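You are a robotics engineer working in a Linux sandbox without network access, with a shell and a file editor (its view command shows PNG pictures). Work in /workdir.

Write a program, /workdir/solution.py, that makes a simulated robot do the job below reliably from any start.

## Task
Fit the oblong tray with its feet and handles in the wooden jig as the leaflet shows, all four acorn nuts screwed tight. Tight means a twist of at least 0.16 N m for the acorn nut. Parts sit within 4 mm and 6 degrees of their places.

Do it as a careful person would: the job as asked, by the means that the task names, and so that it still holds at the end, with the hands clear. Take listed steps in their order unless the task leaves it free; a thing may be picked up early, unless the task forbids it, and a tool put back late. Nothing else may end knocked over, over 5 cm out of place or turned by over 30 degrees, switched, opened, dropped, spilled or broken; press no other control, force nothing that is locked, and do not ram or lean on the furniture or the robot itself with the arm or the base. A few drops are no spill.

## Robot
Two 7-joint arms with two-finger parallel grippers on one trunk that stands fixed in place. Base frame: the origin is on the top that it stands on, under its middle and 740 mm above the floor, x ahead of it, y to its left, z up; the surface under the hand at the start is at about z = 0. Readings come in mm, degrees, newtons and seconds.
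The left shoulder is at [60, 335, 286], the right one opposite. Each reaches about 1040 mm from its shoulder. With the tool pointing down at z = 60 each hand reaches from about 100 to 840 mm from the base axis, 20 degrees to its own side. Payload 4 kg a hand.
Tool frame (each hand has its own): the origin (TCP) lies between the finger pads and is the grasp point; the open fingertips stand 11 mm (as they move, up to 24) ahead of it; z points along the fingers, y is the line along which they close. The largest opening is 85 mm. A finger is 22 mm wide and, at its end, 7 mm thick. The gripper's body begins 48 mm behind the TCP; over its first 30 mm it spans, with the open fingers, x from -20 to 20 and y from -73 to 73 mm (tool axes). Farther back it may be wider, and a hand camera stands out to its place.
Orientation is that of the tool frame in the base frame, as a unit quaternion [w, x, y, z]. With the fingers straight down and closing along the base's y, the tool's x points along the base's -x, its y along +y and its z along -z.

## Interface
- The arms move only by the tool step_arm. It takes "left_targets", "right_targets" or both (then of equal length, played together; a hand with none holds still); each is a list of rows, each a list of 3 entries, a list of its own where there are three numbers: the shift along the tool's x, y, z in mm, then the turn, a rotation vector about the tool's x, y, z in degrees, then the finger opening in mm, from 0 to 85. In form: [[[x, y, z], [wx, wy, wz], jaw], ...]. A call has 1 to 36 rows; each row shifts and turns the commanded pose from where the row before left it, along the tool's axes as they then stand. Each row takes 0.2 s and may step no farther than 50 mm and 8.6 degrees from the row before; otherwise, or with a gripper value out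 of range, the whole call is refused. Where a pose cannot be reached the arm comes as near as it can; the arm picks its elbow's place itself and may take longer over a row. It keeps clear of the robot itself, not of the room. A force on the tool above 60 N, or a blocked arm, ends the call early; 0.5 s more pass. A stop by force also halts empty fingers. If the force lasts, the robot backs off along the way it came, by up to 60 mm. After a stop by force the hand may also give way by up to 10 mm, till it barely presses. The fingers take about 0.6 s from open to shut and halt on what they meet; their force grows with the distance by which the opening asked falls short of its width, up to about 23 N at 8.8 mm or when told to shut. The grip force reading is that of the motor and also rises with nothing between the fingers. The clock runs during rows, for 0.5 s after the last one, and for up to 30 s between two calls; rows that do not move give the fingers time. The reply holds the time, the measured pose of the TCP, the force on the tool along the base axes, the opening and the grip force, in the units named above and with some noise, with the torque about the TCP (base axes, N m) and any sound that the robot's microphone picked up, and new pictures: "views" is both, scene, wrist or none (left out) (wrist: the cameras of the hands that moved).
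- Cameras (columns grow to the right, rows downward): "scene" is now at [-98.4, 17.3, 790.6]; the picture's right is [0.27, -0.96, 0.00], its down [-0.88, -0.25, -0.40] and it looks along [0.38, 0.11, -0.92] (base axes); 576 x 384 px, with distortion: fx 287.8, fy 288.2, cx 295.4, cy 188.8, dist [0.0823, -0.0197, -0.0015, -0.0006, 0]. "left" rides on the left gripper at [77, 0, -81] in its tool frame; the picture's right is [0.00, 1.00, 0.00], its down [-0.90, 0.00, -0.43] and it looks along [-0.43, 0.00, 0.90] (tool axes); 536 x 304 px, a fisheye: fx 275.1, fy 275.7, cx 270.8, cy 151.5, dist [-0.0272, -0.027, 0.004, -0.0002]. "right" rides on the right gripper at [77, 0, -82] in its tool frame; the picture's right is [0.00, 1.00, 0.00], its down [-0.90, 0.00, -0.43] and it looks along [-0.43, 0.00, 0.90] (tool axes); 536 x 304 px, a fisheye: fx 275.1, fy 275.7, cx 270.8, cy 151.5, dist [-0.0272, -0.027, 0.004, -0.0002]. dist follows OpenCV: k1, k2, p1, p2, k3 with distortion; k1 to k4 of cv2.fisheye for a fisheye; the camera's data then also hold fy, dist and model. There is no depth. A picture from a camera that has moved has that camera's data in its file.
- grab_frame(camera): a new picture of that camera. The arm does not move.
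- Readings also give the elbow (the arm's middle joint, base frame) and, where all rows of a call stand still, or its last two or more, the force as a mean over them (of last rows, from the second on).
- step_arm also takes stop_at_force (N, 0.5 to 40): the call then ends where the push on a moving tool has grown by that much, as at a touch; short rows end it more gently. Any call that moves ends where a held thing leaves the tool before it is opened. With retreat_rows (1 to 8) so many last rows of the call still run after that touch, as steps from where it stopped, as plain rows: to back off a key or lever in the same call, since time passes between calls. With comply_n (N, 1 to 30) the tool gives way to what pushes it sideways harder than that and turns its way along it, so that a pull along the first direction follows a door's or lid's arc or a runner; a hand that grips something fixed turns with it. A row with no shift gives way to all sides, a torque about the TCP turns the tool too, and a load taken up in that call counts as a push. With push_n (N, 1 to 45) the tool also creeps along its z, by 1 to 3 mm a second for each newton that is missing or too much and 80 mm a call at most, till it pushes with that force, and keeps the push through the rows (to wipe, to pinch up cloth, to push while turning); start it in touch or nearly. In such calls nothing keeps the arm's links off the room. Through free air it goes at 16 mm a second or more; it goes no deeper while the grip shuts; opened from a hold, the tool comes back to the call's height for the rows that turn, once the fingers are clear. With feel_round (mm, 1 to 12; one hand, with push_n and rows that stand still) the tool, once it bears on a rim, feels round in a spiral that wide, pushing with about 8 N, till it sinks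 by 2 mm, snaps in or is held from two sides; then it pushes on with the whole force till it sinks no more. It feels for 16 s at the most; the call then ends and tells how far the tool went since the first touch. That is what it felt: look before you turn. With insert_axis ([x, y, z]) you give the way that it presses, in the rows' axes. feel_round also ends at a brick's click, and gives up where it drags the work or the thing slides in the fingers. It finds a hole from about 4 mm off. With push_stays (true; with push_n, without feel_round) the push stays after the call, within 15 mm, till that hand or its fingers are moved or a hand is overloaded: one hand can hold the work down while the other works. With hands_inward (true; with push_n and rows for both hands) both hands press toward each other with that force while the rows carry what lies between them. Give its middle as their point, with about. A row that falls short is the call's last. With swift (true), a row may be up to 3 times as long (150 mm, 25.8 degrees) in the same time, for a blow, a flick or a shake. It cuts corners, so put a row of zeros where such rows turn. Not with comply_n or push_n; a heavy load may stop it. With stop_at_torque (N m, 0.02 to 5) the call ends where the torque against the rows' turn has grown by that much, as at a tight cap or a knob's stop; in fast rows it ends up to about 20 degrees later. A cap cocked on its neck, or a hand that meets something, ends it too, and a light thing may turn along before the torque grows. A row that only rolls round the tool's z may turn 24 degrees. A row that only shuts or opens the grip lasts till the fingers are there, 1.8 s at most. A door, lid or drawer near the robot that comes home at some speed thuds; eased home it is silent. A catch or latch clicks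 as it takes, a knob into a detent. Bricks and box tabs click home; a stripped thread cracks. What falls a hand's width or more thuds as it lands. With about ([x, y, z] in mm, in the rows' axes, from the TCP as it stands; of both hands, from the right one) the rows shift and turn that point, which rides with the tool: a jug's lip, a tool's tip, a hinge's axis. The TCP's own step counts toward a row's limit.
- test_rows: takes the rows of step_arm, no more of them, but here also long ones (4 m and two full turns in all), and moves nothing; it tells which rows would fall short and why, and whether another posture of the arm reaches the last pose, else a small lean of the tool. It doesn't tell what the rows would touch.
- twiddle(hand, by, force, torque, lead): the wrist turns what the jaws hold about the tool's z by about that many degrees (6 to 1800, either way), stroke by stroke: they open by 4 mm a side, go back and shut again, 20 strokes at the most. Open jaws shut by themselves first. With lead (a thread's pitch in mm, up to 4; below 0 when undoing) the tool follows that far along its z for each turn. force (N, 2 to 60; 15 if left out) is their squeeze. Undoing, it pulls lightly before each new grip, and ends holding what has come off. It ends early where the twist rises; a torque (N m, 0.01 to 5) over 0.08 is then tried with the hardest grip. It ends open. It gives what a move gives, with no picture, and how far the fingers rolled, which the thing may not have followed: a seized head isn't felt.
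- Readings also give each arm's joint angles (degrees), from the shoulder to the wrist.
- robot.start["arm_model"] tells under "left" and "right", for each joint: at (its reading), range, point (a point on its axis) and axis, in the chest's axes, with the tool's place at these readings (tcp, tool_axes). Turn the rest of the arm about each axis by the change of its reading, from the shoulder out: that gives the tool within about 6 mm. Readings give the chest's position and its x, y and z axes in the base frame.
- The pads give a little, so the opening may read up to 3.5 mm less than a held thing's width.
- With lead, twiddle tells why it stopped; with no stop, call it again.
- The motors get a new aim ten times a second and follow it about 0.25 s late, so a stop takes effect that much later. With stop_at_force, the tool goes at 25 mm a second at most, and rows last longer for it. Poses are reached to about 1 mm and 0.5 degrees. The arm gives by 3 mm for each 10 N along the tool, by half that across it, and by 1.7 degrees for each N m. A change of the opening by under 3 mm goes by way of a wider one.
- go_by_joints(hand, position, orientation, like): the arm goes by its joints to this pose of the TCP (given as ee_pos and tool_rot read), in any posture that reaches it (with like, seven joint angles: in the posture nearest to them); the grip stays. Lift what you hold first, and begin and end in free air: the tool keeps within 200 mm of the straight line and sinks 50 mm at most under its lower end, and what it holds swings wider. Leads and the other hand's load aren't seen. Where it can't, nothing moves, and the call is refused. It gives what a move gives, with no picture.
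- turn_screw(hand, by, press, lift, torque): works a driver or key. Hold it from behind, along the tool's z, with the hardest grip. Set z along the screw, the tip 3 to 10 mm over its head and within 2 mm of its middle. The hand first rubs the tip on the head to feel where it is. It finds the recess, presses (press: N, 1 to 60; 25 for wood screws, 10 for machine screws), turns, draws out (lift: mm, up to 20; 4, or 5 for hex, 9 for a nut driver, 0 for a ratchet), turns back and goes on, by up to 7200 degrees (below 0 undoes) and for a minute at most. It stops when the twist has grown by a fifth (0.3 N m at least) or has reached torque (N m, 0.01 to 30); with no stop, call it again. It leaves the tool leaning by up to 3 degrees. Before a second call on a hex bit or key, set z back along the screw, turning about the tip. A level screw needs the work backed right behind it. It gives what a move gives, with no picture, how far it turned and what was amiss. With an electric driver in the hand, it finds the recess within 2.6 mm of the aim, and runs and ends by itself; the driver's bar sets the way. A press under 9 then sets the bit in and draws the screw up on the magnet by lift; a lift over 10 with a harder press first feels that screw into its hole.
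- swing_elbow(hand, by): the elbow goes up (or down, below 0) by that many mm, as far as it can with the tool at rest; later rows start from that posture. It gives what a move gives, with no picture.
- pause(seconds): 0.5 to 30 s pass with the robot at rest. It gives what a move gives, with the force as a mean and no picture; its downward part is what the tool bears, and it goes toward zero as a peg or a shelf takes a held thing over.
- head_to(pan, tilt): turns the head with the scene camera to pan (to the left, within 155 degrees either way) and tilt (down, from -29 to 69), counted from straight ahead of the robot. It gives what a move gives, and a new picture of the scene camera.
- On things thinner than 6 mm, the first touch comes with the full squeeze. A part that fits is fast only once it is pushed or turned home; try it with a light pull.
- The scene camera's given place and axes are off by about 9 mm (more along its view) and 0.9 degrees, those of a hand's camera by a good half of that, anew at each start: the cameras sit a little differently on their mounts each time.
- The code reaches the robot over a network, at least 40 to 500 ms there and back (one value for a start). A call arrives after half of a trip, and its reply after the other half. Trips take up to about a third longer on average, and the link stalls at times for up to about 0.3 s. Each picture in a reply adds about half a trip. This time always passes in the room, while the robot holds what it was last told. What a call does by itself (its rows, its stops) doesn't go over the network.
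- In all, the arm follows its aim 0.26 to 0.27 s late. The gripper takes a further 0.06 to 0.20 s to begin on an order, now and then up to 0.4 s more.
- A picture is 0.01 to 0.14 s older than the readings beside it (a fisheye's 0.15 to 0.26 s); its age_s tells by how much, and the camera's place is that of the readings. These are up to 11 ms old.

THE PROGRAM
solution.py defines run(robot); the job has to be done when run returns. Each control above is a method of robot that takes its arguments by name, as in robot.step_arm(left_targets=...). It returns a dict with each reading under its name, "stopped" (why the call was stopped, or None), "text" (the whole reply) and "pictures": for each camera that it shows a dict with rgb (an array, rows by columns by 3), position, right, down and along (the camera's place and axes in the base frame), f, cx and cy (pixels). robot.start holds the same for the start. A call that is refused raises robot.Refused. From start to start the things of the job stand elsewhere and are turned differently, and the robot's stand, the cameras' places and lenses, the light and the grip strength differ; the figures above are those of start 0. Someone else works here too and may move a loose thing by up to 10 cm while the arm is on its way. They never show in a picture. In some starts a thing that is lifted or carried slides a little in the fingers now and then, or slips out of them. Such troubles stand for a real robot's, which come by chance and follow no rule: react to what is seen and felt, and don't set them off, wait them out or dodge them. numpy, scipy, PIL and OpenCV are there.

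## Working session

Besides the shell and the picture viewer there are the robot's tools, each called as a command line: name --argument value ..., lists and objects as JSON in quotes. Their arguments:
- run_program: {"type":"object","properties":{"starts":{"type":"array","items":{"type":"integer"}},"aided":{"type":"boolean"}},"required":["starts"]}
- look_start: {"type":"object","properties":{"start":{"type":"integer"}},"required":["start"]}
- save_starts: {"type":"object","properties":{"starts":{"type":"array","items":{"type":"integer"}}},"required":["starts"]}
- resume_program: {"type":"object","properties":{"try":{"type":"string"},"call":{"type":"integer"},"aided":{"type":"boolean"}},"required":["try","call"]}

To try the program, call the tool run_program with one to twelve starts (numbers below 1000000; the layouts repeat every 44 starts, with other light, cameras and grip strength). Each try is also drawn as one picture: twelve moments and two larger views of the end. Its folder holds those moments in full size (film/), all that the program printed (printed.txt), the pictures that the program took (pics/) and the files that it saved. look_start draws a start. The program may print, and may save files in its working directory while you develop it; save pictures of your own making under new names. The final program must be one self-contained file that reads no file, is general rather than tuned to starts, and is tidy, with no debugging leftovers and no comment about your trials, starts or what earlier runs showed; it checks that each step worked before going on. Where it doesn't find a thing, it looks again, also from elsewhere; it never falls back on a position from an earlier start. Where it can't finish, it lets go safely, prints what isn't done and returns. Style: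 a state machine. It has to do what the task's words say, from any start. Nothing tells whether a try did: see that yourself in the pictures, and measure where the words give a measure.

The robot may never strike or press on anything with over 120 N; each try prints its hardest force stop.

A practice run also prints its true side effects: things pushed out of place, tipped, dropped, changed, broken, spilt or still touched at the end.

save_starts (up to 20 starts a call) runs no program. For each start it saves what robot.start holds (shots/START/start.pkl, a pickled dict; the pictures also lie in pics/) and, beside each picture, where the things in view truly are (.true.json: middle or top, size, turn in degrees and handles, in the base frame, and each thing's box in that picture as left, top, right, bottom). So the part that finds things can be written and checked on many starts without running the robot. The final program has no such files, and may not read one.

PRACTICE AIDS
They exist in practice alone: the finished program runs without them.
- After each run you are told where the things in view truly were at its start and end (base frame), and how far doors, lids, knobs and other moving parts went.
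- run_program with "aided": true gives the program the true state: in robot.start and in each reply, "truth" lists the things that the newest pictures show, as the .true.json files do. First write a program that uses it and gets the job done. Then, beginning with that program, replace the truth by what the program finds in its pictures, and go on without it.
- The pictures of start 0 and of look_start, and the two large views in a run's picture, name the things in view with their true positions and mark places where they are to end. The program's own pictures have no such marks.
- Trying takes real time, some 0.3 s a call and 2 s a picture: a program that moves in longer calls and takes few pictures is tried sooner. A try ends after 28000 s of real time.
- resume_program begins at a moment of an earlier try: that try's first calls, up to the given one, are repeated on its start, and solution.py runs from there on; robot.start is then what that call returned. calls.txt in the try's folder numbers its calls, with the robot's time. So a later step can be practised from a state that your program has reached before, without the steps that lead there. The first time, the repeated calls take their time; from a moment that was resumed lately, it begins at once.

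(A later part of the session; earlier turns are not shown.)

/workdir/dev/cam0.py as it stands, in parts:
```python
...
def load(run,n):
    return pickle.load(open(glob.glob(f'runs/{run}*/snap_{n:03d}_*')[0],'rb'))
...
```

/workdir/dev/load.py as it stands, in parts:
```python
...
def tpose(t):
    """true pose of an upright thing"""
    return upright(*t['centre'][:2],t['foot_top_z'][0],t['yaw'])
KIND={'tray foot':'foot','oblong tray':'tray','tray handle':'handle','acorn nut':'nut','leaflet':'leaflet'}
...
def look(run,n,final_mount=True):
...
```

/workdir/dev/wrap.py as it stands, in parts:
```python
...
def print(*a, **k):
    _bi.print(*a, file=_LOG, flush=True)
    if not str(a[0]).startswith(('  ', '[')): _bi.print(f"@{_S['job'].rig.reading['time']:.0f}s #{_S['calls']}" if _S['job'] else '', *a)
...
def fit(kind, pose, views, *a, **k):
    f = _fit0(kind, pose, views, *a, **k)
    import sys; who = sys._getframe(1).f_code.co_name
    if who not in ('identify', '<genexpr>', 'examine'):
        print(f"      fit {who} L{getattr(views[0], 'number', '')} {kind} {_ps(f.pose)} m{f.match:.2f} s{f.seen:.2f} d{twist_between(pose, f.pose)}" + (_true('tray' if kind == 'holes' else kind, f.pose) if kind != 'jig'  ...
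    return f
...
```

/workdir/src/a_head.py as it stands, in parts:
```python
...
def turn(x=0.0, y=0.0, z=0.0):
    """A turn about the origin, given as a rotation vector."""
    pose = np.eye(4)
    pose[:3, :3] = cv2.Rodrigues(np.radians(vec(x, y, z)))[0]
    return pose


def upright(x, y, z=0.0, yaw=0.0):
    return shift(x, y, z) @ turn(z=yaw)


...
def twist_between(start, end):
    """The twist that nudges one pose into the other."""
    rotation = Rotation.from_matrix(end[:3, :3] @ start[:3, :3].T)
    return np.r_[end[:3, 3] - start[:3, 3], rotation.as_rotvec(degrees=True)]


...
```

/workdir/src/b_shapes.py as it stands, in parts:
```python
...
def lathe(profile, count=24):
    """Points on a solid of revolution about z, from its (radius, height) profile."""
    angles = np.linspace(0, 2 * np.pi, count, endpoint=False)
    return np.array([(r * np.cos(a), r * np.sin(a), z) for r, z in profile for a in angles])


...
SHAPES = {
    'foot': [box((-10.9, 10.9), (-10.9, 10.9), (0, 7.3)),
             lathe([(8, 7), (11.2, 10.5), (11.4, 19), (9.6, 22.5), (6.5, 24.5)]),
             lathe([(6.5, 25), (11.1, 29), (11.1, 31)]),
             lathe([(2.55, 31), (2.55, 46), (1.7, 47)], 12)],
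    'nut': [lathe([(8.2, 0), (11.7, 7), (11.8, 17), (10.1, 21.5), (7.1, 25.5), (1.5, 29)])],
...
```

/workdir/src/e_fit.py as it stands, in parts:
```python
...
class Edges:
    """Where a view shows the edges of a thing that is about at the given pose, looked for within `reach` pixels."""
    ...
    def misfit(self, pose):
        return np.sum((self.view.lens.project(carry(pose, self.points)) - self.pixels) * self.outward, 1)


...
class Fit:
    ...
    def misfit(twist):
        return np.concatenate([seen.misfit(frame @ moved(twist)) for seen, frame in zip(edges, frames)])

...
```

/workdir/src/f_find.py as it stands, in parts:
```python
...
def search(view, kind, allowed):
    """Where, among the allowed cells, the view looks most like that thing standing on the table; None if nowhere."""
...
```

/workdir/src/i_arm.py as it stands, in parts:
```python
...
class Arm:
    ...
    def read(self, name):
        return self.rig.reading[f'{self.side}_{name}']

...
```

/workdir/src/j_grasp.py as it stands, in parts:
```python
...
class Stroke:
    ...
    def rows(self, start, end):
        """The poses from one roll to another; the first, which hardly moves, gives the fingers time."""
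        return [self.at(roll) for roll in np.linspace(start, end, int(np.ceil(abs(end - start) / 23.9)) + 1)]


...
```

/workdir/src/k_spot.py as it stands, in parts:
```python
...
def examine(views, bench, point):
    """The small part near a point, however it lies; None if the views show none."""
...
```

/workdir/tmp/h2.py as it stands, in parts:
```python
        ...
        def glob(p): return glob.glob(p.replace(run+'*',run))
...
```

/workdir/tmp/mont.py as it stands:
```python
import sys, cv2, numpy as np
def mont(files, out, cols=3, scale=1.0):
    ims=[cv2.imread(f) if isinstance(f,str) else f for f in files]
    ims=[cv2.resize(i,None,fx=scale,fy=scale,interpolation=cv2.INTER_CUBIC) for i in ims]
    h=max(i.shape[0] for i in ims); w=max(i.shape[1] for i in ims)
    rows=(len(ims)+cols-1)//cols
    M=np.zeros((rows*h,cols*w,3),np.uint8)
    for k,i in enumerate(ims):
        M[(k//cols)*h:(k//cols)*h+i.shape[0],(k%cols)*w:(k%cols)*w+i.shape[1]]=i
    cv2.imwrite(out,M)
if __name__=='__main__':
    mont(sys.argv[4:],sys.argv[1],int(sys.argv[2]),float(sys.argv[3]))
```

```bash
cd /workdir; grep -h "relocate L.*NONE" runs/031*/log.txt runs/030*/log.txt | cut -c1-150; grep -c "relocate L[0-9]* [a-z]* was" runs/031*/log.txt; for s in 14 16 19 20; do echo == $s; awk '/^\[[0-9]+s/{t=$1} /plan |HARNESS|^[a-z]/{print t,$0}' runs/031_start$s/log.txt | cut -c1-150 | head -48; done
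```

```text
      relocate L38 nut was err[-75.7 4.8 -0.5 y0.0 T0 z0] -> NONE
      relocate L40 foot was err[-1.2 0.4 -2.7 y17.1 T90 z18] -> NONE
      relocate L62 nut was err[68.7 -26.9 -0.5 y-0.0 T0 z0] -> NONE
      relocate L190 handle was err[-0.5 1.0 -0.7 y0.2 T0 z46] -> NONE
      relocate L59 nut was err[80.7 -16.1 -2.5 y-0.0 T0 z0] -> NONE
      relocate L60 tray was err[1.7 0.3 -7.4 y-0.6 T4 z-1] -> NONE
      relocate L65 tray was err[-0.3 -0.8 -6.4 y0.3 T4 z-1] -> NONE
      relocate L78 tray was err[-0.7 -1.3 -6.4 y-0.8 T4 z-1] -> NONE
runs/031_start13/log.txt:9
runs/031_start14/log.txt:23
runs/031_start16/log.txt:36
runs/031_start17/log.txt:17
runs/031_start18/log.txt:25
runs/031_start19/log.txt:30
runs/031_start20/log.txt:36
runs/031_start21/log.txt:26
runs/031_start22/log.txt:23
runs/031_start23/log.txt:20
runs/031_start24/log.txt:36
runs/031_start25/log.txt:25
== 14
[212s       plan foot (230.4 94.6 0.0 y57.3 t0.0) q1.00 -> foot 1: right cost 0.6 skew 0.2 goal (276.8 102.2 11.0 y0.0 t0.0)
[273s HARNESS drop foot at (275.1 102.3 69.4 y0.2 t0.2) row 1/3 width 0.2
[273s the foot has slipped out of the fingers
[305s       plan foot (276.0 89.8 29.4 y-81.0 t90.0) q1.00 -> None: left cost 0.4 skew 0.0 goal (368.0 -296.0 0.0 y-135.0 t0.0)
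[365s       plan foot (369.1 -297.7 0.0 y45.6 t0.0) q1.00 -> foot 1: right cost 0.7 skew 0.2 goal (276.8 102.2 11.0 y90.0 t0.0)
[411s       plan foot (441.5 -2.2 0.0 y18.7 t0.0) q0.87 -> foot 2: right cost 0.1 skew 0.0 goal (380.8 102.3 11.0 y0.0 t0.0)
[454s       plan foot (375.8 -206.4 0.0 y61.4 t0.0) q1.04 -> foot 3: right cost 0.4 skew 0.2 goal (276.8 -101.8 11.0 y90.0 t0.0)
[499s       plan foot (144.6 -237.1 0.0 y18.0 t0.0) q1.12 -> foot 4: left cost 0.3 skew 0.2 goal (380.8 -101.7 11.0 y0.0 t0.0)
[560s       plan nut (413.1 -159.2 0.0 y0.9 t0.0) q1.04 -> None: left cost 0.2 skew 0.0 goal (368.0 -232.0 0.0 y0.0 t0.0)
[620s       plan tray (395.8 377.1 0.0 y76.0 t0.0) q1.00 -> tray: left cost 0.7 skew 0.0 goal (328.8 0.2 43.0 y90.0 t0.0)
[727s       plan nut (176.0 -55.2 -1.3 y1.2 t3.3) q1.00 -> None: left cost 0.6 skew 0.0 goal (464.0 -232.0 0.0 y0.0 t0.0)
[804s       plan nut (462.7 -233.5 -1.6 y138.2 t0.5) q1.00 -> None: right cost 0.3 skew 0.2 goal (464.0 -232.0 0.0 y135.0 t0.0)
[879s       plan nut (464.2 -232.0 -1.7 y-0.0 t1.3) q1.00 -> None: right cost 0.3 skew 0.2 goal (464.0 -232.0 0.0 y0.0 t0.0)
[950s       plan nut (463.3 -232.2 -1.4 y130.4 t0.6) q1.00 -> None: left cost 0.1 skew 0.0 goal (464.0 -232.0 0.0 y135.0 t0.0)
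[1028s       plan nut (464.1 -231.2 -1.5 y-2.4 t2.8) q1.00 -> None: right cost 0.5 skew 0.0 goal (400.0 216.0 0.0 y0.0 t0.0)
[1102s       plan nut (400.0 214.4 -2.0 y-135.8 t0.7) q1.00 -> None: right cost 0.1 skew 0.0 goal (400.0 216.0 0.0 y-135.0 t0.0)
[1131s HARNESS drop nut at (399.1 212.2 70.8 y-136.0 t0.7) row 2/5 width 0.2
[1131s the nut has slipped out of the fingers
[1181s       plan nut (399.4 212.5 -1.3 y89.2 t4.3) q1.00 -> None: left cost 0.3 skew 0.2 goal (464.0 248.0 0.0 y90.0 t0.0)
[1250s       plan nut (464.9 248.9 -1.6 y3.7 t2.8) q1.00 -> None: left cost 0.3 skew 0.2 goal (464.0 248.0 0.0 y0.0 t0.0)
[1328s       plan handle (285.0 -339.1 0.0 y59.5 t0.0) q0.64 -> handle 1: left cost 0.6 skew 0.1 goal (328.8 102.2 46.0 y-90.0 t0.0)
[1382s       plan handle (556.1 -358.1 0.0 y87.3 t0.0) q0.96 -> handle 2: right cost 0.3 skew 0.0 goal (328.8 -101.8 46.0 y90.0 t0.0)
[1443s       plan nut (368.6 -228.8 0.0 y6.5 t0.0) q1.00 -> nut 1: right cost 0.9 skew 0.2 goal (276.8 102.2 56.0 y150.0 t0.0)
[1613s       plan nut (463.9 248.6 0.0 y-134.9 t0.0) q1.00 -> nut 2: right cost 0.6 skew 0.2 goal (380.8 102.3 56.0 y-90.0 t0.0)
[1808s       plan nut (226.9 -435.9 0.0 y0.9 t0.0) q1.06 -> nut 3: right cost 1.6 skew 0.2 goal (276.8 -101.8 56.0 y60.0 t0.0)
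[1975s       plan nut (381.6 -501.9 0.0 y-0.1 t0.0) q0.81 -> nut 4: right cost 0.5 skew 0.2 goal (380.8 -101.7 56.0 y30.0 t0.0)
[2158s the tray is fitted and its four nuts are tight
== 16
[175s       plan foot (278.0 206.9 0.0 y38.8 t0.0) q0.94 -> foot 1: right cost 0.1 skew 0.0 goal (328.5 201.0 11.0 y-0.0 t0.0)
[224s       plan foot (292.8 -65.6 0.0 y32.2 t0.0) q1.11 -> foot 2: right cost 0.5 skew 0.2 goal (432.5 201.0 11.0 y90.0 t0.0)
[274s       plan foot (362.7 -147.9 0.0 y14.2 t0.0) q0.89 -> foot 3: right cost 0.5 skew 0.2 goal (328.5 -3.0 11.0 y-0.0 t0.0)
[310s       plan foot (108.9 -201.5 0.0 y14.0 t0.0) q1.10 -> foot 4: left cost 0.2 skew 0.0 goal (432.5 -3.0 11.0 y90.0 t0.0)
[338s HARNESS drop foot at (362.3 -79.7 69.8 y69.2 t0.1) row 10/14 width 0.1
[338s the foot has slipped out of the fingers
[371s       plan foot (360.3 -78.4 0.0 y60.5 t0.0) q1.00 -> foot 4: left cost 0.0 skew 0.0 goal (432.5 -3.0 11.0 y90.0 t0.0)
[387s HARNESS drop foot at (433.0 -3.1 33.9 y89.9 t0.1) row 7/7 width 5.5
[387s the foot has slipped out of the fingers
[421s       plan tray (346.2 423.2 0.0 y80.6 t0.0) q1.00 -> tray: left cost 1.3 skew 0.2 goal (380.5 99.0 43.0 y-90.0 t0.0)
[489s       plan handle (499.0 -133.4 0.0 y3.5 t0.0) q0.79 -> handle 1: left cost 0.3 skew 0.1 goal (380.5 201.0 46.0 y90.0 t0.0)
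[542s       plan handle (349.7 -401.9 0.0 y24.7 t0.0) q0.55 -> handle 2: left cost 0.9 skew 0.3 goal (380.5 -3.0 46.0 y-90.0 t0.0)
[604s       plan nut (111.1 -54.2 0.0 y1.9 t0.0) q1.16 -> nut 1: left cost 1.0 skew 0.2 goal (328.5 201.0 56.0 y90.0 t0.0)
[819s       plan nut (408.2 -175.3 0.0 y-1.9 t0.0) q0.83 -> nut 2: left cost 0.5 skew 0.2 goal (432.5 201.0 56.0 y30.0 t0.0)
[988s       plan nut (354.0 -273.8 0.0 y-2.0 t0.0) q0.60 -> nut 3: left cost 0.6 skew 0.2 goal (328.5 -3.0 56.0 y-0.0 t0.0)
[1007s the nut has slipped out of the fingers
[1062s       plan nut (368.1 -272.3 11.6 y120.8 t89.0) q1.00 -> None: right cost 0.7 skew 0.0 goal (496.0 -104.0 0.0 y135.0 t0.0)
[1128s       plan nut (496.6 -107.0 -1.5 y-132.8 t0.4) q1.00 -> None: right cost 0.1 skew 0.0 goal (496.0 -104.0 0.0 y-135.0 t0.0)
[1188s       plan nut (495.6 -104.4 -1.5 y1.1 t3.4) q1.00 -> None: right cost 0.1 skew 0.0 goal (496.0 -104.0 0.0 y0.0 t0.0)
[1245s       plan nut (496.5 -103.9 -1.5 y1.4 t1.4) q1.00 -> None: right cost 0.1 skew 0.0 goal (496.0 -104.0 0.0 y0.0 t0.0)
[1264s HARNESS drop nut at (496.5 -105.4 40.6 y0.3 t1.3) row 1/5 width 0.2
[1264s the nut has slipped out of the fingers
[1303s       plan nut (496.8 -129.6 10.4 y-48.9 t89.0) q1.00 -> None: right cost 1.8 skew 0.7 goal (432.0 -136.0 0.0 y135.0 t0.0)
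[1369s       plan nut (432.4 -138.8 -1.9 y-0.9 t3.1) q1.00 -> None: right cost 0.2 skew 0.0 goal (496.0 -104.0 0.0 y0.0 t0.0)
[1423s       plan nut (494.7 -105.4 -1.3 y0.1 t3.5) q1.00 -> None: right cost 0.1 skew 0.0 goal (496.0 -104.0 0.0 y0.0 t0.0)
[1487s       plan nut (496.6 -102.7 -1.5 y-91.1 t2.1) q1.00 -> None: right cost 0.2 skew 0.0 goal (496.0 -104.0 0.0 y-90.0 t0.0)
[1544s       plan nut (496.7 -105.2 -1.6 y-0.9 t2.7) q1.00 -> None: right cost 0.1 skew 0.0 goal (496.0 -104.0 0.0 y0.0 t0.0)
[1604s       plan nut (495.9 -104.5 -2.0 y0.5 t4.3) q1.00 -> None: right cost 0.4 skew 0.0 goal (496.0 -104.0 0.0 y-45.0 t0.0)
[1674s       plan nut (497.1 -105.6 -1.4 y0.9 t3.4) q1.00 -> None: right cost 0.4 skew 0.0 goal (496.0 -104.0 0.0 y0.0 t0.0)
[1740s       plan nut (497.6 -104.8 -1.7 y173.4 t3.0) q1.00 -> None: left cost 0.1 skew 0.0 goal (496.0 -104.0 0.0 y180.0 t0.0)
[1799s       plan nut (597.4 -207.9 0.0 y0.7 t0.0) q0.60 -> nut 3: right cost 0.6 skew 0.2 goal (328.5 -3.0 56.0 y30.0 t0.0)
[1859s the nut 3 does not go in
[1921s       plan nut (398.6 -136.3 -1.5 y3.2 t3.5) q1.00 -> None: right cost 0.3 skew 0.2 goal (432.0 -200.0 0.0 y0.0 t0.0)
[1990s       plan nut (434.2 -199.9 -1.7 y170.2 t3.7) q1.00 -> None: right cost 0.3 skew 0.2 goal (400.0 -136.0 0.0 y180.0 t0.0)
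[2058s       plan nut (401.0 -134.4 -1.7 y178.6 t1.9) q1.00 -> None: right cost 0.5 skew 0.2 goal (400.0 -136.0 0.0 y180.0 t0.0)
[2116s       plan nut (398.8 -136.8 -1.9 y0.5 t4.1) q1.00 -> None: right cost 0.2 skew 0.2 goal (400.0 -136.0 0.0 y0.0 t0.0)
[2180s       plan nut (400.4 -136.9 -1.6 y-172.2 t3.2) q1.00 -> None: right cost 0.4 skew 0.2 goal (432.0 -200.0 0.0 y180.0 t0.0)
[2247s       plan nut (431.6 -200.2 -1.6 y86.9 t4.5) q1.00 -> None: left cost 0.1 skew 0.0 goal (432.0 -200.0 0.0 y90.0 t0.0)
[2307s       plan nut (433.6 -200.3 -1.5 y1.8 t3.7) q1.00 -> None: left cost 0.1 skew 0.0 goal (368.0 -232.0 0.0 y0.0 t0.0)
[2365s       plan nut (368.0 -232.8 -1.6 y140.8 t3.0) q1.00 -> None: right cost 0.3 skew 0.2 goal (432.0 -200.0 0.0 y135.0 t0.0)
[2422s       plan nut (431.8 -201.9 -1.6 y86.9 t3.7) q1.00 -> None: right cost 0.3 skew 0.2 goal (432.0 -200.0 0.0 y90.0 t0.0)
[2485s       plan nut (432.7 -198.8 -1.7 y-136.5 t2.6) q1.00 -> None: right cost 0.5 skew 0.2 goal (400.0 -136.0 0.0 y-90.0 t0.0)
[2543s       plan nut (399.4 -136.9 -1.9 y93.2 t1.7) q1.00 -> None: right cost 0.5 skew 0.2 goal (400.0 -136.0 0.0 y135.0 t0.0)
[2613s no hand can pick up a nut
[2613s no hand can pick up a nut
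[2613s no hand can pick up a nut
[2613s no hand can pick up a nut
[2613s no hand can pick up a nut
== 19
[155s       plan foot (494.6 -25.0 0.0 y36.2 t0.0) q0.78 -> foot 1: left cost 0.4 skew 0.2 goal (327.6 152.4 11.0 y0.0 t0.0)
[189s       plan foot (495.6 -95.9 0.0 y-25.3 t0.0) q0.80 -> foot 2: left cost 0.2 skew 0.2 goal (431.6 152.4 11.0 y0.0 t0.0)
[227s       plan foot (411.5 -118.8 0.0 y58.8 t0.0) q0.92 -> foot 3: left cost 0.1 skew 0.0 goal (327.6 -51.6 11.0 y90.0 t0.0)
[269s       plan foot (458.9 -335.9 0.0 y44.5 t0.0) q0.59 -> foot 4: right cost 0.3 skew 0.2 goal (431.6 -51.6 11.0 y90.0 t0.0)
[325s       plan nut (359.3 -149.2 0.0 y-4.0 t0.0) q1.19 -> None: left cost 0.1 skew 0.0 goal (336.0 -200.0 0.0 y0.0 t0.0)
[395s       plan handle (519.8 70.5 0.0 y171.6 t0.0) q0.83 -> None: right cost 0.2 skew 0.0 goal (560.0 -232.0 0.0 y135.0 t0.0)
[444s       plan nut (434.2 -153.8 -2.7 y2.4 t3.4) q1.00 -> None: right cost 0.3 skew 0.2 goal (400.0 -168.0 0.0 y0.0 t0.0)
[508s       plan nut (401.0 -168.9 -1.7 y0.9 t1.7) q1.00 -> None: left cost 0.0 skew 0.0 goal (400.0 -168.0 0.0 y0.0 t0.0)
[580s       plan nut (400.1 -168.2 -1.4 y0.7 t3.3) q1.00 -> None: right cost 0.4 skew 0.2 goal (400.0 -168.0 0.0 y0.0 t0.0)
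[646s       plan nut (400.8 -167.9 -1.4 y-2.1 t1.1) q1.00 -> None: left cost 0.1 skew 0.0 goal (400.0 -168.0 0.0 y0.0 t0.0)
[663s HARNESS drop nut at (397.9 -167.3 41.1 y-2.5 t0.9) row 1/5 width 0.1
[663s the nut has slipped out of the fingers
[712s       plan nut (397.6 -166.2 -1.7 y-4.7 t1.4) q1.00 -> None: left cost 0.1 skew 0.0 goal (400.0 -168.0 0.0 y0.0 t0.0)
[776s       plan nut (401.3 -169.0 -1.6 y-5.0 t1.0) q1.00 -> None: left cost 0.1 skew 0.0 goal (400.0 -168.0 0.0 y0.0 t0.0)
[794s HARNESS drop nut at (402.6 -167.3 70.7 y-3.6 t1.2) row 2/5 width 0.0
[794s the nut has slipped out of the fingers
[850s       plan nut (427.9 -256.3 11.6 y84.7 t89.0) q1.00 -> None: left cost 1.6 skew 0.0 goal (400.0 -168.0 0.0 y0.0 t0.0)
[866s HARNESS drop nut at (400.0 -168.4 66.3 y0.3 t0.2) row 19/21 width 0.1
[866s the nut has slipped out of the fingers
[921s       plan nut (370.8 -162.4 11.6 y73.3 t89.0) q1.00 -> None: left cost 0.6 skew 0.0 goal (272.0 -168.0 0.0 y0.0 t0.0)
[990s       plan nut (270.6 -171.0 -1.7 y-1.3 t3.1) q1.00 -> None: left cost 0.1 skew 0.0 goal (272.0 -168.0 0.0 y0.0 t0.0)
[1051s       plan nut (273.4 -166.6 -1.5 y-135.3 t1.6) q1.00 -> None: left cost 0.0 skew 0.0 goal (272.0 -168.0 0.0 y-135.0 t0.0)
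[1109s       plan nut (271.6 -168.2 -1.3 y1.4 t3.9) q1.00 -> None: left cost 0.1 skew 0.0 goal (272.0 -168.0 0.0 y0.0 t0.0)
[1180s       plan nut (272.1 -169.5 -1.3 y-0.8 t0.4) q1.00 -> None: left cost 0.1 skew 0.0 goal (272.0 -168.0 0.0 y0.0 t0.0)
[1248s       plan nut (272.4 -167.7 -1.7 y0.3 t1.4) q1.00 -> None: left cost 0.1 skew 0.0 goal (272.0 -168.0 0.0 y0.0 t0.0)
[1320s       plan nut (271.6 -169.1 -1.6 y-130.5 t1.5) q1.00 -> None: left cost 0.1 skew 0.0 goal (272.0 -168.0 0.0 y-135.0 t0.0)
[1389s       plan nut (272.9 -167.2 -2.6 y-94.7 t3.2) q1.00 -> None: left cost 0.2 skew 0.0 goal (272.0 -168.0 0.0 y-90.0 t0.0)
[1452s       plan nut (270.7 -168.1 -1.1 y-134.0 t2.3) q1.00 -> None: left cost 0.1 skew 0.0 goal (272.0 -168.0 0.0 y-135.0 t0.0)
[1513s       plan tray (305.0 350.9 0.0 y9.2 t0.0) q1.00 -> tray: left cost 1.2 skew 0.0 goal (379.6 50.4 43.0 y-90.0 t0.0)
[1583s       plan handle (561.0 -232.7 0.0 y134.8 t0.0) q1.00 -> handle 1: right cost 0.3 skew 0.0 goal (379.6 152.4 46.0 y-90.0 t0.0)
[1629s       plan handle (195.4 -289.4 0.0 y5.5 t0.0) q1.00 -> handle 2: left cost 0.3 skew 0.0 goal (379.6 -51.6 46.0 y90.0 t0.0)
[1680s       plan nut (236.4 28.9 0.0 y-2.1 t0.0) q0.75 -> nut 1: right cost 0.8 skew 0.2 goal (327.6 152.4 56.0 y30.0 t0.0)
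[1842s       plan nut (494.0 -160.2 0.0 y2.6 t0.0) q0.97 -> nut 2: right cost 0.5 skew 0.2 goal (431.6 152.4 56.0 y30.0 t0.0)
[2003s       plan nut (393.2 -263.8 0.0 y-2.5 t0.0) q0.84 -> nut 3: right cost 0.6 skew 0.2 goal (327.6 -51.6 56.0 y30.0 t0.0)
[2157s       plan nut (272.3 -169.1 0.0 y0.8 t0.0) q1.00 -> nut 4: right cost 0.9 skew 0.6 goal (431.6 -51.6 56.0 y0.0 t0.0)
[2315s the tray is fitted and its four nuts are tight
== 20
[152s       plan tray (912.1 -70.3 -1.5 y2.1 t0.4) q1.00 -> None: left cost 1.9 skew 1.4 goal (912.0 -40.0 0.0 y0.0 t0.0)
[176s the left arm was stopped on its way: stopped in row 8 (left hand): the arm was blocked; the commanded pose is now the measured one
[183s HARNESS drop tray at (911.4 21.6 52.8 y0.2 t0.1) row 5/7 width 0.2
[183s the tray has slipped out of the fingers
[208s       plan foot (262.8 18.0 0.0 y6.6 t0.0) q0.73 -> foot 1: left cost 0.5 skew 0.2 goal (446.9 -81.7 11.0 y90.0 t0.0)
[234s the foot has slipped out of the fingers
[290s       plan foot (338.9 -37.6 0.0 y41.2 t0.0) q1.00 -> foot 1: left cost 0.2 skew 0.0 goal (446.9 -81.7 11.0 y90.0 t0.0)
[325s       plan foot (595.0 145.0 0.0 y74.2 t0.0) q0.83 -> foot 2: left cost 0.1 skew 0.0 goal (446.9 22.3 11.0 y90.0 t0.0)
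[341s HARNESS drop foot at (444.6 24.4 72.4 y90.0 t0.2) row 7/8 width 0.0
[341s the foot has slipped out of the fingers
[368s       plan foot (477.1 27.1 36.7 y-174.9 t113.5) q1.00 -> None: left cost 3.7 skew 3.0 goal (316.3 -95.2 22.5 y-174.9 t113.5)
[397s       plan foot (474.4 23.7 29.4 y-11.6 t90.0) q1.00 -> None: right cost 3.4 skew 0.7 goal (304.0 -8.0 0.0 y-45.0 t0.0)
[479s       plan foot (302.5 -7.2 0.0 y45.0 t0.0) q1.00 -> foot 2: left cost 0.2 skew 0.2 goal (446.9 22.3 11.0 y90.0 t0.0)
[496s HARNESS drop foot at (342.9 -3.9 69.8 y56.0 t0.3) row 4/10 width 0.0
[496s the foot has slipped out of the fingers
[523s       plan foot (328.7 11.1 11.4 y161.6 t90.0) q1.00 -> None: right cost 0.7 skew 0.0 goal (304.0 -8.0 0.0 y135.0 t0.0)
[585s       plan foot (305.0 -8.9 0.0 y42.6 t0.0) q1.00 -> foot 2: right cost 0.3 skew 0.2 goal (446.9 22.3 11.0 y0.0 t0.0)
[592s       plan foot (304.7 -8.6 0.0 y61.1 t0.0) q1.00 -> foot 2: right cost 0.3 skew 0.2 goal (446.9 22.3 11.0 y0.0 t0.0)
[598s       plan foot (304.8 -8.8 0.0 y130.0 t0.0) q1.00 -> foot 2: right cost 0.3 skew 0.2 goal (446.9 22.3 11.0 y90.0 t0.0)
[637s       plan foot (178.7 -16.9 0.0 y-14.9 t0.0) q0.71 -> foot 3: right cost 0.5 skew 0.2 goal (650.9 -81.7 11.0 y0.0 t0.0)
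[681s       plan foot (116.8 -226.0 0.0 y32.0 t0.0) q1.02 -> foot 4: left cost 0.4 skew 0.2 goal (650.9 22.3 11.0 y90.0 t0.0)
[755s       plan handle (452.9 -152.6 0.0 y124.2 t0.0) q0.66 -> None: right cost 0.2 skew 0.1 goal (240.0 24.0 0.0 y180.0 t0.0)
[795s       plan nut (385.0 65.6 0.0 y3.5 t0.0) q0.75 -> None: right cost 0.1 skew 0.0 goal (368.0 216.0 0.0 y0.0 t0.0)
[843s       plan nut (368.2 215.0 -2.4 y129.2 t1.8) q1.00 -> None: right cost 0.0 skew 0.0 goal (368.0 216.0 0.0 y135.0 t0.0)
[919s       plan nut (366.8 219.0 -1.6 y-1.4 t3.7) q1.00 -> None: left cost 0.5 skew 0.2 goal (304.0 -72.0 0.0 y-45.0 t0.0)
[1012s       plan nut (304.7 -74.2 -1.8 y2.1 t4.3) q1.00 -> None: right cost 0.4 skew 0.2 goal (304.0 -72.0 0.0 y0.0 t0.0)
[1074s       plan nut (304.1 -71.8 -1.8 y1.5 t4.3) q1.00 -> None: right cost 0.3 skew 0.2 goal (304.0 -72.0 0.0 y45.0 t0.0)
[1131s       plan nut (303.9 -70.0 -1.8 y3.0 t2.9) q1.00 -> None: left cost 0.1 skew 0.0 goal (272.0 -136.0 0.0 y0.0 t0.0)
[1216s       plan nut (271.0 -137.6 -1.9 y125.0 t0.9) q1.00 -> None: left cost 0.0 skew 0.0 goal (336.0 -104.0 0.0 y135.0 t0.0)
[1291s       plan nut (336.5 -101.6 -2.0 y0.9 t2.5) q1.00 -> None: right cost 0.4 skew 0.2 goal (368.0 216.0 0.0 y0.0 t0.0)
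[1364s       plan nut (367.7 215.6 -1.9 y47.0 t1.5) q1.00 -> None: right cost 0.1 skew 0.0 goal (368.0 216.0 0.0 y45.0 t0.0)
[1455s       plan nut (368.8 216.8 -2.4 y95.5 t1.4) q1.00 -> None: right cost 0.1 skew 0.0 goal (368.0 216.0 0.0 y90.0 t0.0)
[1527s       plan nut (368.2 215.5 -2.1 y92.5 t5.2) q1.00 -> None: right cost 0.1 skew 0.0 goal (368.0 216.0 0.0 y90.0 t0.0)
[1609s       plan tray (914.5 21.5 0.0 y0.7 t0.0) q1.00 -> tray: left cost 3.0 skew 1.4 goal (548.9 -29.7 43.0 y0.0 t0.0)
[1693s       plan handle (240.0 25.1 0.0 y-0.3 t0.0) q1.00 -> handle 1: right cost 0.2 skew 0.1 goal (446.9 -29.7 46.0 y0.0 t0.0)
[1734s       plan handle (486.7 155.4 0.0 y81.9 t0.0) q0.67 -> handle 2: right cost 0.3 skew 0.0 goal (650.9 -29.7 46.0 y0.0 t0.0)
[1751s the handle has slipped out of the fingers
[1801s       plan handle (474.7 160.9 7.3 y-99.2 t91.4) q1.00 -> None: left cost 0.4 skew 0.0 goal (560.0 152.0 0.0 y-90.0 t0.0)
[1868s       plan handle (560.1 154.3 0.0 y89.5 t0.0) q1.00 -> handle 2: right cost 0.3 skew 0.0 goal (650.9 -29.7 46.0 y0.0 t0.0)
[1909s       plan nut (317.9 92.3 0.0 y2.9 t0.0) q0.94 -> nut 1: right cost 0.6 skew 0.0 goal (446.9 -81.7 56.0 y30.0 t0.0)
[2068s       plan nut (290.4 161.5 0.0 y-6.7 t0.0) q0.73 -> nut 2: right cost 0.5 skew 0.2 goal (446.9 22.3 56.0 y0.0 t0.0)
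[2250s       plan nut (192.2 -131.8 0.0 y-0.5 t0.0) q0.75 -> nut 3: right cost 1.0 skew 0.6 goal (650.9 -81.7 56.0 y-150.0 t0.0)
[2431s       plan nut (368.6 216.7 0.0 y-43.2 t0.0) q1.00 -> nut 4: right cost 0.7 skew 0.0 goal (650.9 22.3 56.0 y-90.0 t0.0)
[2612s the tray is fitted and its four nuts are tight
```

```bash
cd /workdir; cat > tmp/n2.py <<'EOF'
exec(open('dev/load.py').read())
import re,collections
R=collections.defaultdict(list)
for D in sorted(_g.glob('runs/03[01]_*')):
    run=os.path.basename(D) if 'os' in globals() else D.split('/')[-1]
    seen=collections.Counter()
    for l in open(D+'/log.txt'):
        m=re.search(r'examine(_tray)? L\[([\d, ]+)\].*-> (\w+) \((\S+) (\S+) (\S+) y\S+ t(\S+)\).* T(\d+) z(-?\d+)',l)
        if not m or int(m[8])>0 or abs(int(m[9]))>0: continue
        kind=m[3]; ns=list(map(int,m[2].split(',')))
        if kind=='nut' and len(ns)<3 or seen[kind]>=3: continue
        seen[kind]+=1
        V=[look(run,n) for n in ns]
        T=[t for v in V for t in v.truth or [] if KIND.get(t['name'])==kind]
        t=min(T,key=lambda t:np.hypot(t['centre'][0]-float(m[4]),t['centre'][1]-float(m[5])))
        P=tpose(t)
        f=fit(kind,P,V,(5,5,5,0,0,5),(5,3,2,1.5,1.5))
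        R[kind].append(np.r_[twist_between(P,f.pose)[:3],f.match,P[2,3]])
        print(run,kind,R[kind][-1].round(1),t['size'] if seen[kind]==1 else '')
for k in R: print(k,len(R[k]),np.mean(R[k],0),np.std(R[k],0))
EOF
python3 tmp/n2.py | tail -90
```

```text
030_start12 nut [ 1.4 -0.6 -1.8  1.   0. ] [24.0, 24.0, 29.0]
030_start12 nut [ 1.3 -0.6 -1.6  0.9  0. ] 
030_start12 tray [ 0.7 -0.8  0.1  0.9  0. ] 
030_start12 tray [ 0.9 -0.6  0.3  0.8  0. ] 
030_start15 tray [ 0.4 -0.3 -0.2  0.9  0. ] [300.0, 200.0, 24.0]
030_start15 foot [ 0.1 -1.5 -0.2  0.9  0. ] [23.0, 23.0, 47.0]
030_start15 handle [ 0.4 -1.3 -0.8  0.7  0. ] [20.0, 124.0, 50.0]
030_start15 handle [ 1.  -2.9 -2.8  0.7  0. ] 
030_start15 tray [-0.1 -0.4 -0.   0.8  0. ] 
030_start15 handle [ 0.2 -1.1 -0.5  0.8  0. ] 
031_start13 tray [ 0.6  0.2 -0.6  0.8  0. ] [300.0, 200.0, 24.0]
031_start13 nut [-0.   0.3 -2.5  0.9  0. ] [24.0, 24.0, 29.0]
031_start13 nut [ 0.9  0.6 -1.3  0.9  0. ] 
031_start13 nut [ 0.3  0.6 -1.7  0.9  0. ] 
031_start14 tray [-1.2  1.1 -0.2  0.8  0. ] [300.0, 200.0, 24.0]
031_start14 foot [-0.8  0.3 -0.1  0.9  0. ] [23.0, 23.0, 47.0]
031_start14 nut [-1.3  0.  -1.4  1.   0. ] [24.0, 24.0, 29.0]
031_start14 nut [-0.5  0.4 -1.5  0.9  0. ] 
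031_start14 nut [-1.2  0.4 -1.6  1.   0. ] 
031_start16 tray [ 0.2 -0.8  0.2  0.8  0. ] [300.0, 200.0, 24.0]
031_start16 foot [ 0.2 -0.5  0.4  0.9  0. ] [23.0, 23.0, 47.0]
031_start16 nut [ 0.7 -0.9 -1.5  1.   0. ] [24.0, 24.0, 29.0]
031_start16 nut [ 1.  -0.7 -1.6  0.9  0. ] 
031_start16 nut [ 0.7 -0.8 -1.5  0.9  0. ] 
031_start17 tray [-0.   0.9 -0.2  0.9  0. ] [300.0, 200.0, 24.0]
031_start17 handle [ 0.1  0.4 -0.4  0.8  0. ] [20.0, 124.0, 50.0]
031_start17 nut [ 0.7  1.3 -1.8  1.   0. ] [24.0, 24.0, 29.0]
031_start17 nut [ 0.4  0.6 -1.5  0.9  0. ] 
031_start17 nut [-0.1  0.7 -1.7  0.8  0. ] 
031_start18 tray [-1.7  1.  -0.5  0.9  0. ] [300.0, 200.0, 24.0]
031_start18 nut [-0.5  0.6 -1.8  0.9  0. ] [24.0, 24.0, 29.0]
031_start18 nut [-0.2  0.6 -1.5  0.8  0. ] 
031_start18 nut [-0.7  1.  -1.6  0.8  0. ] 
031_start18 tray [-0.   0.7  0.4  0.9  0. ] 
031_start18 foot [-0.6  0.9 -0.1  0.9  0. ] [23.0, 23.0, 47.0]
031_start18 foot [-0.   1.  -0.1  0.9  0. ] 
031_start19 tray [-0.1 -0.1 -0.3  0.8  0. ] [300.0, 200.0, 24.0]
031_start19 nut [-0.2  0.  -2.5  0.9  0. ] [24.0, 24.0, 29.0]
031_start19 handle [0.  0.3 0.1 0.6 0. ] [20.0, 124.0, 50.0]
031_start19 nut [ 0.2  0.8 -1.7  0.9  0. ] 
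031_start19 nut [-0.2  0.7 -1.5  0.9  0. ] 
031_start20 tray [-1.4 -0.4 -1.4  0.9  0. ] [300.0, 200.0, 24.0]
031_start20 tray [-0.9  0.1 -2.1  0.8  0. ] 
031_start20 foot [-1.3  0.  -0.9  0.9  0. ] [23.0, 23.0, 47.0]
031_start20 foot [-0.5  0.7 -0.3  0.9  0. ] 
031_start20 foot [-1.   0.2  0.   0.9  0. ] 
031_start20 handle [-1.1 -0.2 -0.8  0.8  0. ] [20.0, 124.0, 50.0]
031_start20 nut [-0.7  0.4 -2.3  1.   0. ] [24.0, 24.0, 29.0]
031_start20 nut [-0.8  0.4 -1.8  0.9  0. ] 
031_start20 nut [-0.9  0.  -1.8  1.   0. ] 
031_start20 handle [-0.8 -1.6 -3.1  0.6  0. ] 
031_start21 tray [ 0.1 -1.8 -3.8  0.8  0. ] [300.0, 200.0, 24.0]
031_start21 tray [-0.6 -1.2 -0.8  0.7  0. ] 
031_start21 foot [-0.  -1.1 -0.6  0.8  0. ] [23.0, 23.0, 47.0]
031_start21 handle [-0.5 -0.4 -0.5  0.9  0. ] [20.0, 124.0, 50.0]
031_start21 handle [-0.5 -1.  -0.3  0.7  0. ] 
031_start21 nut [-0.7 -0.6 -2.5  0.9  0. ] [24.0, 24.0, 29.0]
031_start21 nut [-0.5 -0.6 -2.1  1.   0. ] 
031_start21 nut [ 0.1 -1.1 -1.1  0.9  0. ] 
031_start22 tray [ 0.3  1.6 -0.4  0.9  0. ] [300.0, 200.0, 24.0]
031_start22 tray [ 0.8  1.  -0.   1.   0. ] 
031_start22 nut [ 0.4  0.5 -1.7  0.9  0. ] [24.0, 24.0, 29.0]
031_start22 nut [ 0.9  1.2 -1.8  0.9  0. ] 
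031_start22 nut [ 0.7  0.6 -1.3  0.9  0. ] 
031_start22 handle [ 0.7  0.8 -0.1  0.6  0. ] [20.0, 124.0, 50.0]
031_start23 tray [-0.5  1.4  0.8  0.8  0. ] [300.0, 200.0, 24.0]
031_start23 foot [-0.6  0.7 -0.3  0.9  0. ] [23.0, 23.0, 47.0]
031_start23 foot [ 0.3  0.8 -0.2  0.9  0. ] 
031_start23 foot [ 0.4  1.2 -0.3  0.8  0. ] 
031_start23 nut [ 0.4  0.7 -1.5  1.   0. ] [24.0, 24.0, 29.0]
031_start23 nut [-0.3  0.4 -1.6  0.9  0. ] 
031_start23 nut [ 0.5  0.5 -1.5  0.8  0. ] 
031_start24 tray [-1.6  1.5 -1.4  0.8  0. ] [300.0, 200.0, 24.0]
031_start24 tray [-1.2  1.2 -1.2  0.9  0. ] 
031_start24 handle [-0.3  0.4 -0.8  0.8  0. ] [20.0, 124.0, 50.0]
031_start24 nut [-0.5  1.  -1.6  0.9  0. ] [24.0, 24.0, 29.0]
031_start24 nut [-0.1  0.6 -0.9  0.9  0. ] 
031_start24 nut [ 0.   0.6 -1.7  1.   0. ] 
031_start24 handle [-0.4  1.6 -0.   0.8  0. ] 
031_start24 handle [ 0.2  0.6 -1.6  0.8  0. ] 
031_start25 tray [-0.3 -0.3  1.3  0.9  0. ] [300.0, 200.0, 24.0]
031_start25 foot [ 0.2 -1.2 -0.3  0.8  0. ] [23.0, 23.0, 47.0]
031_start25 nut [-0.3 -1.  -2.   0.9  0. ] [24.0, 24.0, 29.0]
031_start25 nut [ 0.3 -0.9 -1.8  0.9  0. ] 
031_start25 nut [ 0.5 -0.5 -2.1  0.9  0. ] 
031_start25 handle [-0.4 -1.4 -0.9  0.8  0. ] [20.0, 124.0, 50.0]
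tray 22 [-0.2   0.15 -0.43  0.86  0.  ] [0.83 0.95 1.05 0.06 0.  ]
handle 15 [-0.05 -0.42 -0.82  0.75  0.  ] [0.56 1.11 0.97 0.08 0.  ]
nut 38 [ 0.05  0.19 -1.7   0.91  0.  ] [0.67 0.66 0.35 0.05 0.  ]
foot 13 [-0.29  0.11 -0.23  0.88  0.  ] [0.53 0.87 0.28 0.04 0.  ]
```

```bash
cd /workdir; cat > tmp/n3.py <<'EOF'
exec(open('dev/load.py').read())
import re,collections
I=[]
for D in sorted(_g.glob('runs/03[01]_*')):
    run=D.split('/')[-1]; seen=collections.Counter()
    for l in open(D+'/log.txt'):
        m=re.search(r'examine L\[([\d, ]+)\].*-> nut \((\S+) (\S+) (\S+) y(\S+) t(\S+)\).* T(\d+) z(-?\d+)',l)
        if not m or abs(int(m[8]))>0: continue
        ns=list(map(int,m[1].split(','))); lying=int(m[7])>30
        if len(ns)<3 or seen[lying]>=2 or (lying and abs(float(m[6])-89)>0.1): continue
        seen[lying]+=1
        V=[look(run,n) for n in ns]
        P=upright(float(m[2]),float(m[3]),0,0) if not lying else upright(float(m[2]),float(m[3]),11.6,float(m[5]))@turn(y=89)
        I.append([V,P,lying,run])
print(len(I),sum(i[2] for i in I))
prof0=np.array([(8.2, 0), (11.7, 7), (11.8, 17), (10.1, 21.5), (7.1, 25.5), (1.5, 29)],float)
prof=prof0.copy()
def setp(p): SHAPES['nut'][0]=lathe([tuple(x) for x in p])
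for it in range(6):
    setp(prof); rows=[];errs=[]; M=[]
    for inst in I:
        V,P,lying,run=inst
        f=fit('nut',P,V,(3,3,0,0,0,10 if lying else 0),(4,3,2,1.5)); inst[1]=P=f.pose; M.append((lying,f.match,f.snug))
        for v in V:
            E=Edges(v,'nut',P,3 if it<3 else 2)
            if not len(E.points): continue
            e=E.misfit(P); r=np.hypot(*E.points[:,:2].T); z=E.points[:,2]
            u=np.interp(z,prof[:,1],np.arange(6)); k=np.clip(u.astype(int),0,4); w=u-k
            rad=np.c_[E.points[:,:2]/np.maximum(r,1e-6)[:,None],0*r]; p0=E.points.copy()
            E.points=p0+0.1*rad; dr=(E.misfit(P)-e)/0.1; E.points=p0+(0,0,0.1); dz=(E.misfit(P)-e)/0.1
            J=np.zeros((len(e),6,2)); n=np.arange(len(e))
            J[n,k,0]=dr*(1-w); J[n,k+1,0]=dr*w; J[n,k,1]=dz*(1-w); J[n,k+1,1]=dz*w
            rows.append(J.reshape(-1,12)); errs.append(e)
    J=np.vstack(rows); e=np.concatenate(errs); W=1/(1+(e/0.7)**2)
    K=np.diag([20,1e6]+[20,20]*4+[20,200])*1.0
    d=-np.linalg.solve((J.T*W)@J+K,(J.T*W)@e+K@(prof-prof0).ravel()); prof+=d.reshape(6,2)
    M=np.array(M); print(it,'stand',M[M[:,0]==0,1:].mean(0),'lying',M[M[:,0]==1,1:].mean(0),prof.round(1).tolist())
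setp(prof)
for V,P,lying,run in I:
    f=fit('nut',P,V,(5,5,5,15,15,15)); print(run,lying,twist_between(P,f.pose).round(1),round(f.match,2))
EOF
python3 tmp/n3.py
```

```text
26 0
0 stand [0.74 0.5 ] lying [nan nan] [[9.0, -0.0], [11.7, 6.4], [11.7, 16.8], [9.8, 21.3], [6.9, 25.3], [1.5, 29.0]]
1 stand [0.88 0.6 ] lying [nan nan] [[9.2, -0.0], [11.7, 6.2], [11.6, 16.7], [9.6, 21.3], [6.8, 25.2], [1.5, 29.0]]
2 stand [0.91 0.64] lying [nan nan] [[9.3, -0.0], [11.8, 6.1], [11.5, 16.7], [9.5, 21.2], [6.8, 25.2], [1.5, 29.0]]
3 stand [0.92 0.66] lying [nan nan] [[9.4, -0.0], [11.8, 6.1], [11.5, 16.7], [9.5, 21.2], [6.8, 25.2], [1.5, 29.0]]
4 stand [0.92 0.67] lying [nan nan] [[9.4, -0.0], [11.8, 6.1], [11.5, 16.7], [9.4, 21.2], [6.8, 25.1], [1.5, 29.0]]
5 stand [0.92 0.67] lying [nan nan] [[9.5, -0.0], [11.8, 6.1], [11.5, 16.6], [9.4, 21.2], [6.8, 25.1], [1.5, 29.0]]
030_start12 False [-0.3 -0.2 -0.3 -0.5  2.1  4.4] 0.97
030_start12 False [-0.3  0.2 -0.   0.9  1.9  1. ] 0.91
031_start13 False [ 0.  -0.2 -0.8 -1.2 -0.9  1.8] 0.9
031_start13 False [-0.1 -0.3  0.  -1.6  0.2  1.1] 0.93
031_start14 False [-0.5 -0.1  0.1 -0.5  2.5  0.9] 0.97
031_start14 False [-0.4 -0.1  0.2 -0.5  2.  -0.9] 0.96
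031_start16 False [-0.3 -0.1  0.1 -0.8  1.3 -4.6] 0.95
031_start16 False [-0.1 -0.1 -0.1 -0.7  0.7 -0.6] 0.93
031_start17 False [-0.3  0.  -0.2  0.   1.9 -1. ] 0.95
031_start17 False [-0.5  0.2 -0.   1.3  2.7  3.7] 0.84
031_start18 False [-0.3  0.1 -0.4  0.4  2.1 -3.6] 0.84
031_start18 False [-0.2 -0.3 -0.4 -0.4  2.3 -0.3] 0.81
031_start19 False [-0.   0.6 -1.1  3.3  2.4 -1.8] 0.94
031_start19 False [-0.   0.3 -0.2  1.3 -0.   0.3] 0.97
031_start20 False [ 0.1 -0.2 -0.8 -0.2 -0.   3. ] 0.95
031_start20 False [-0.1  0.  -0.1  0.2  0.7 -1.2] 0.93
031_start21 False [ 0.1 -0.3 -1.   0.6  0.2 -3.8] 0.93
031_start21 False [-0.3 -0.1 -0.5  0.5  1.9  2.1] 1.0
031_start22 False [ 0.2  0.  -0.1  0.1 -0.8 -1.7] 0.92
031_start22 False [-0.3 -0.1 -0.2 -0.8  1.4 -1.1] 0.92
031_start23 False [ 0.2  0.7  0.1  3.6 -1.2  1.1] 0.95
031_start23 False [-0.1  0.3 -0.1  1.6  0.4 -1.4] 0.94
031_start24 False [-0.4  0.2  0.1  1.   1.5  5. ] 0.94
031_start24 False [-0.2  0.   0.1  0.1  1.6  2. ] 0.87
031_start25 False [ 0.1 -0.  -0.5  0.2 -0.1 -2.6] 0.97
031_start25 False [-0.1  0.1 -0.3  0.9  0.3  0.8] 0.95/workdir/tmp/n3.py:37: RuntimeWarning: Mean of empty slice.
  M=np.array(M); print(it,'stand',M[M[:,0]==0,1:].mean(0),'lying',M[M[:,0]==1,1:].mean(0),prof.round(1).tolist())
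numpy/_core/_methods.py:136: RuntimeWarning: invalid value encountered in divide
  ret = um.true_divide(
```

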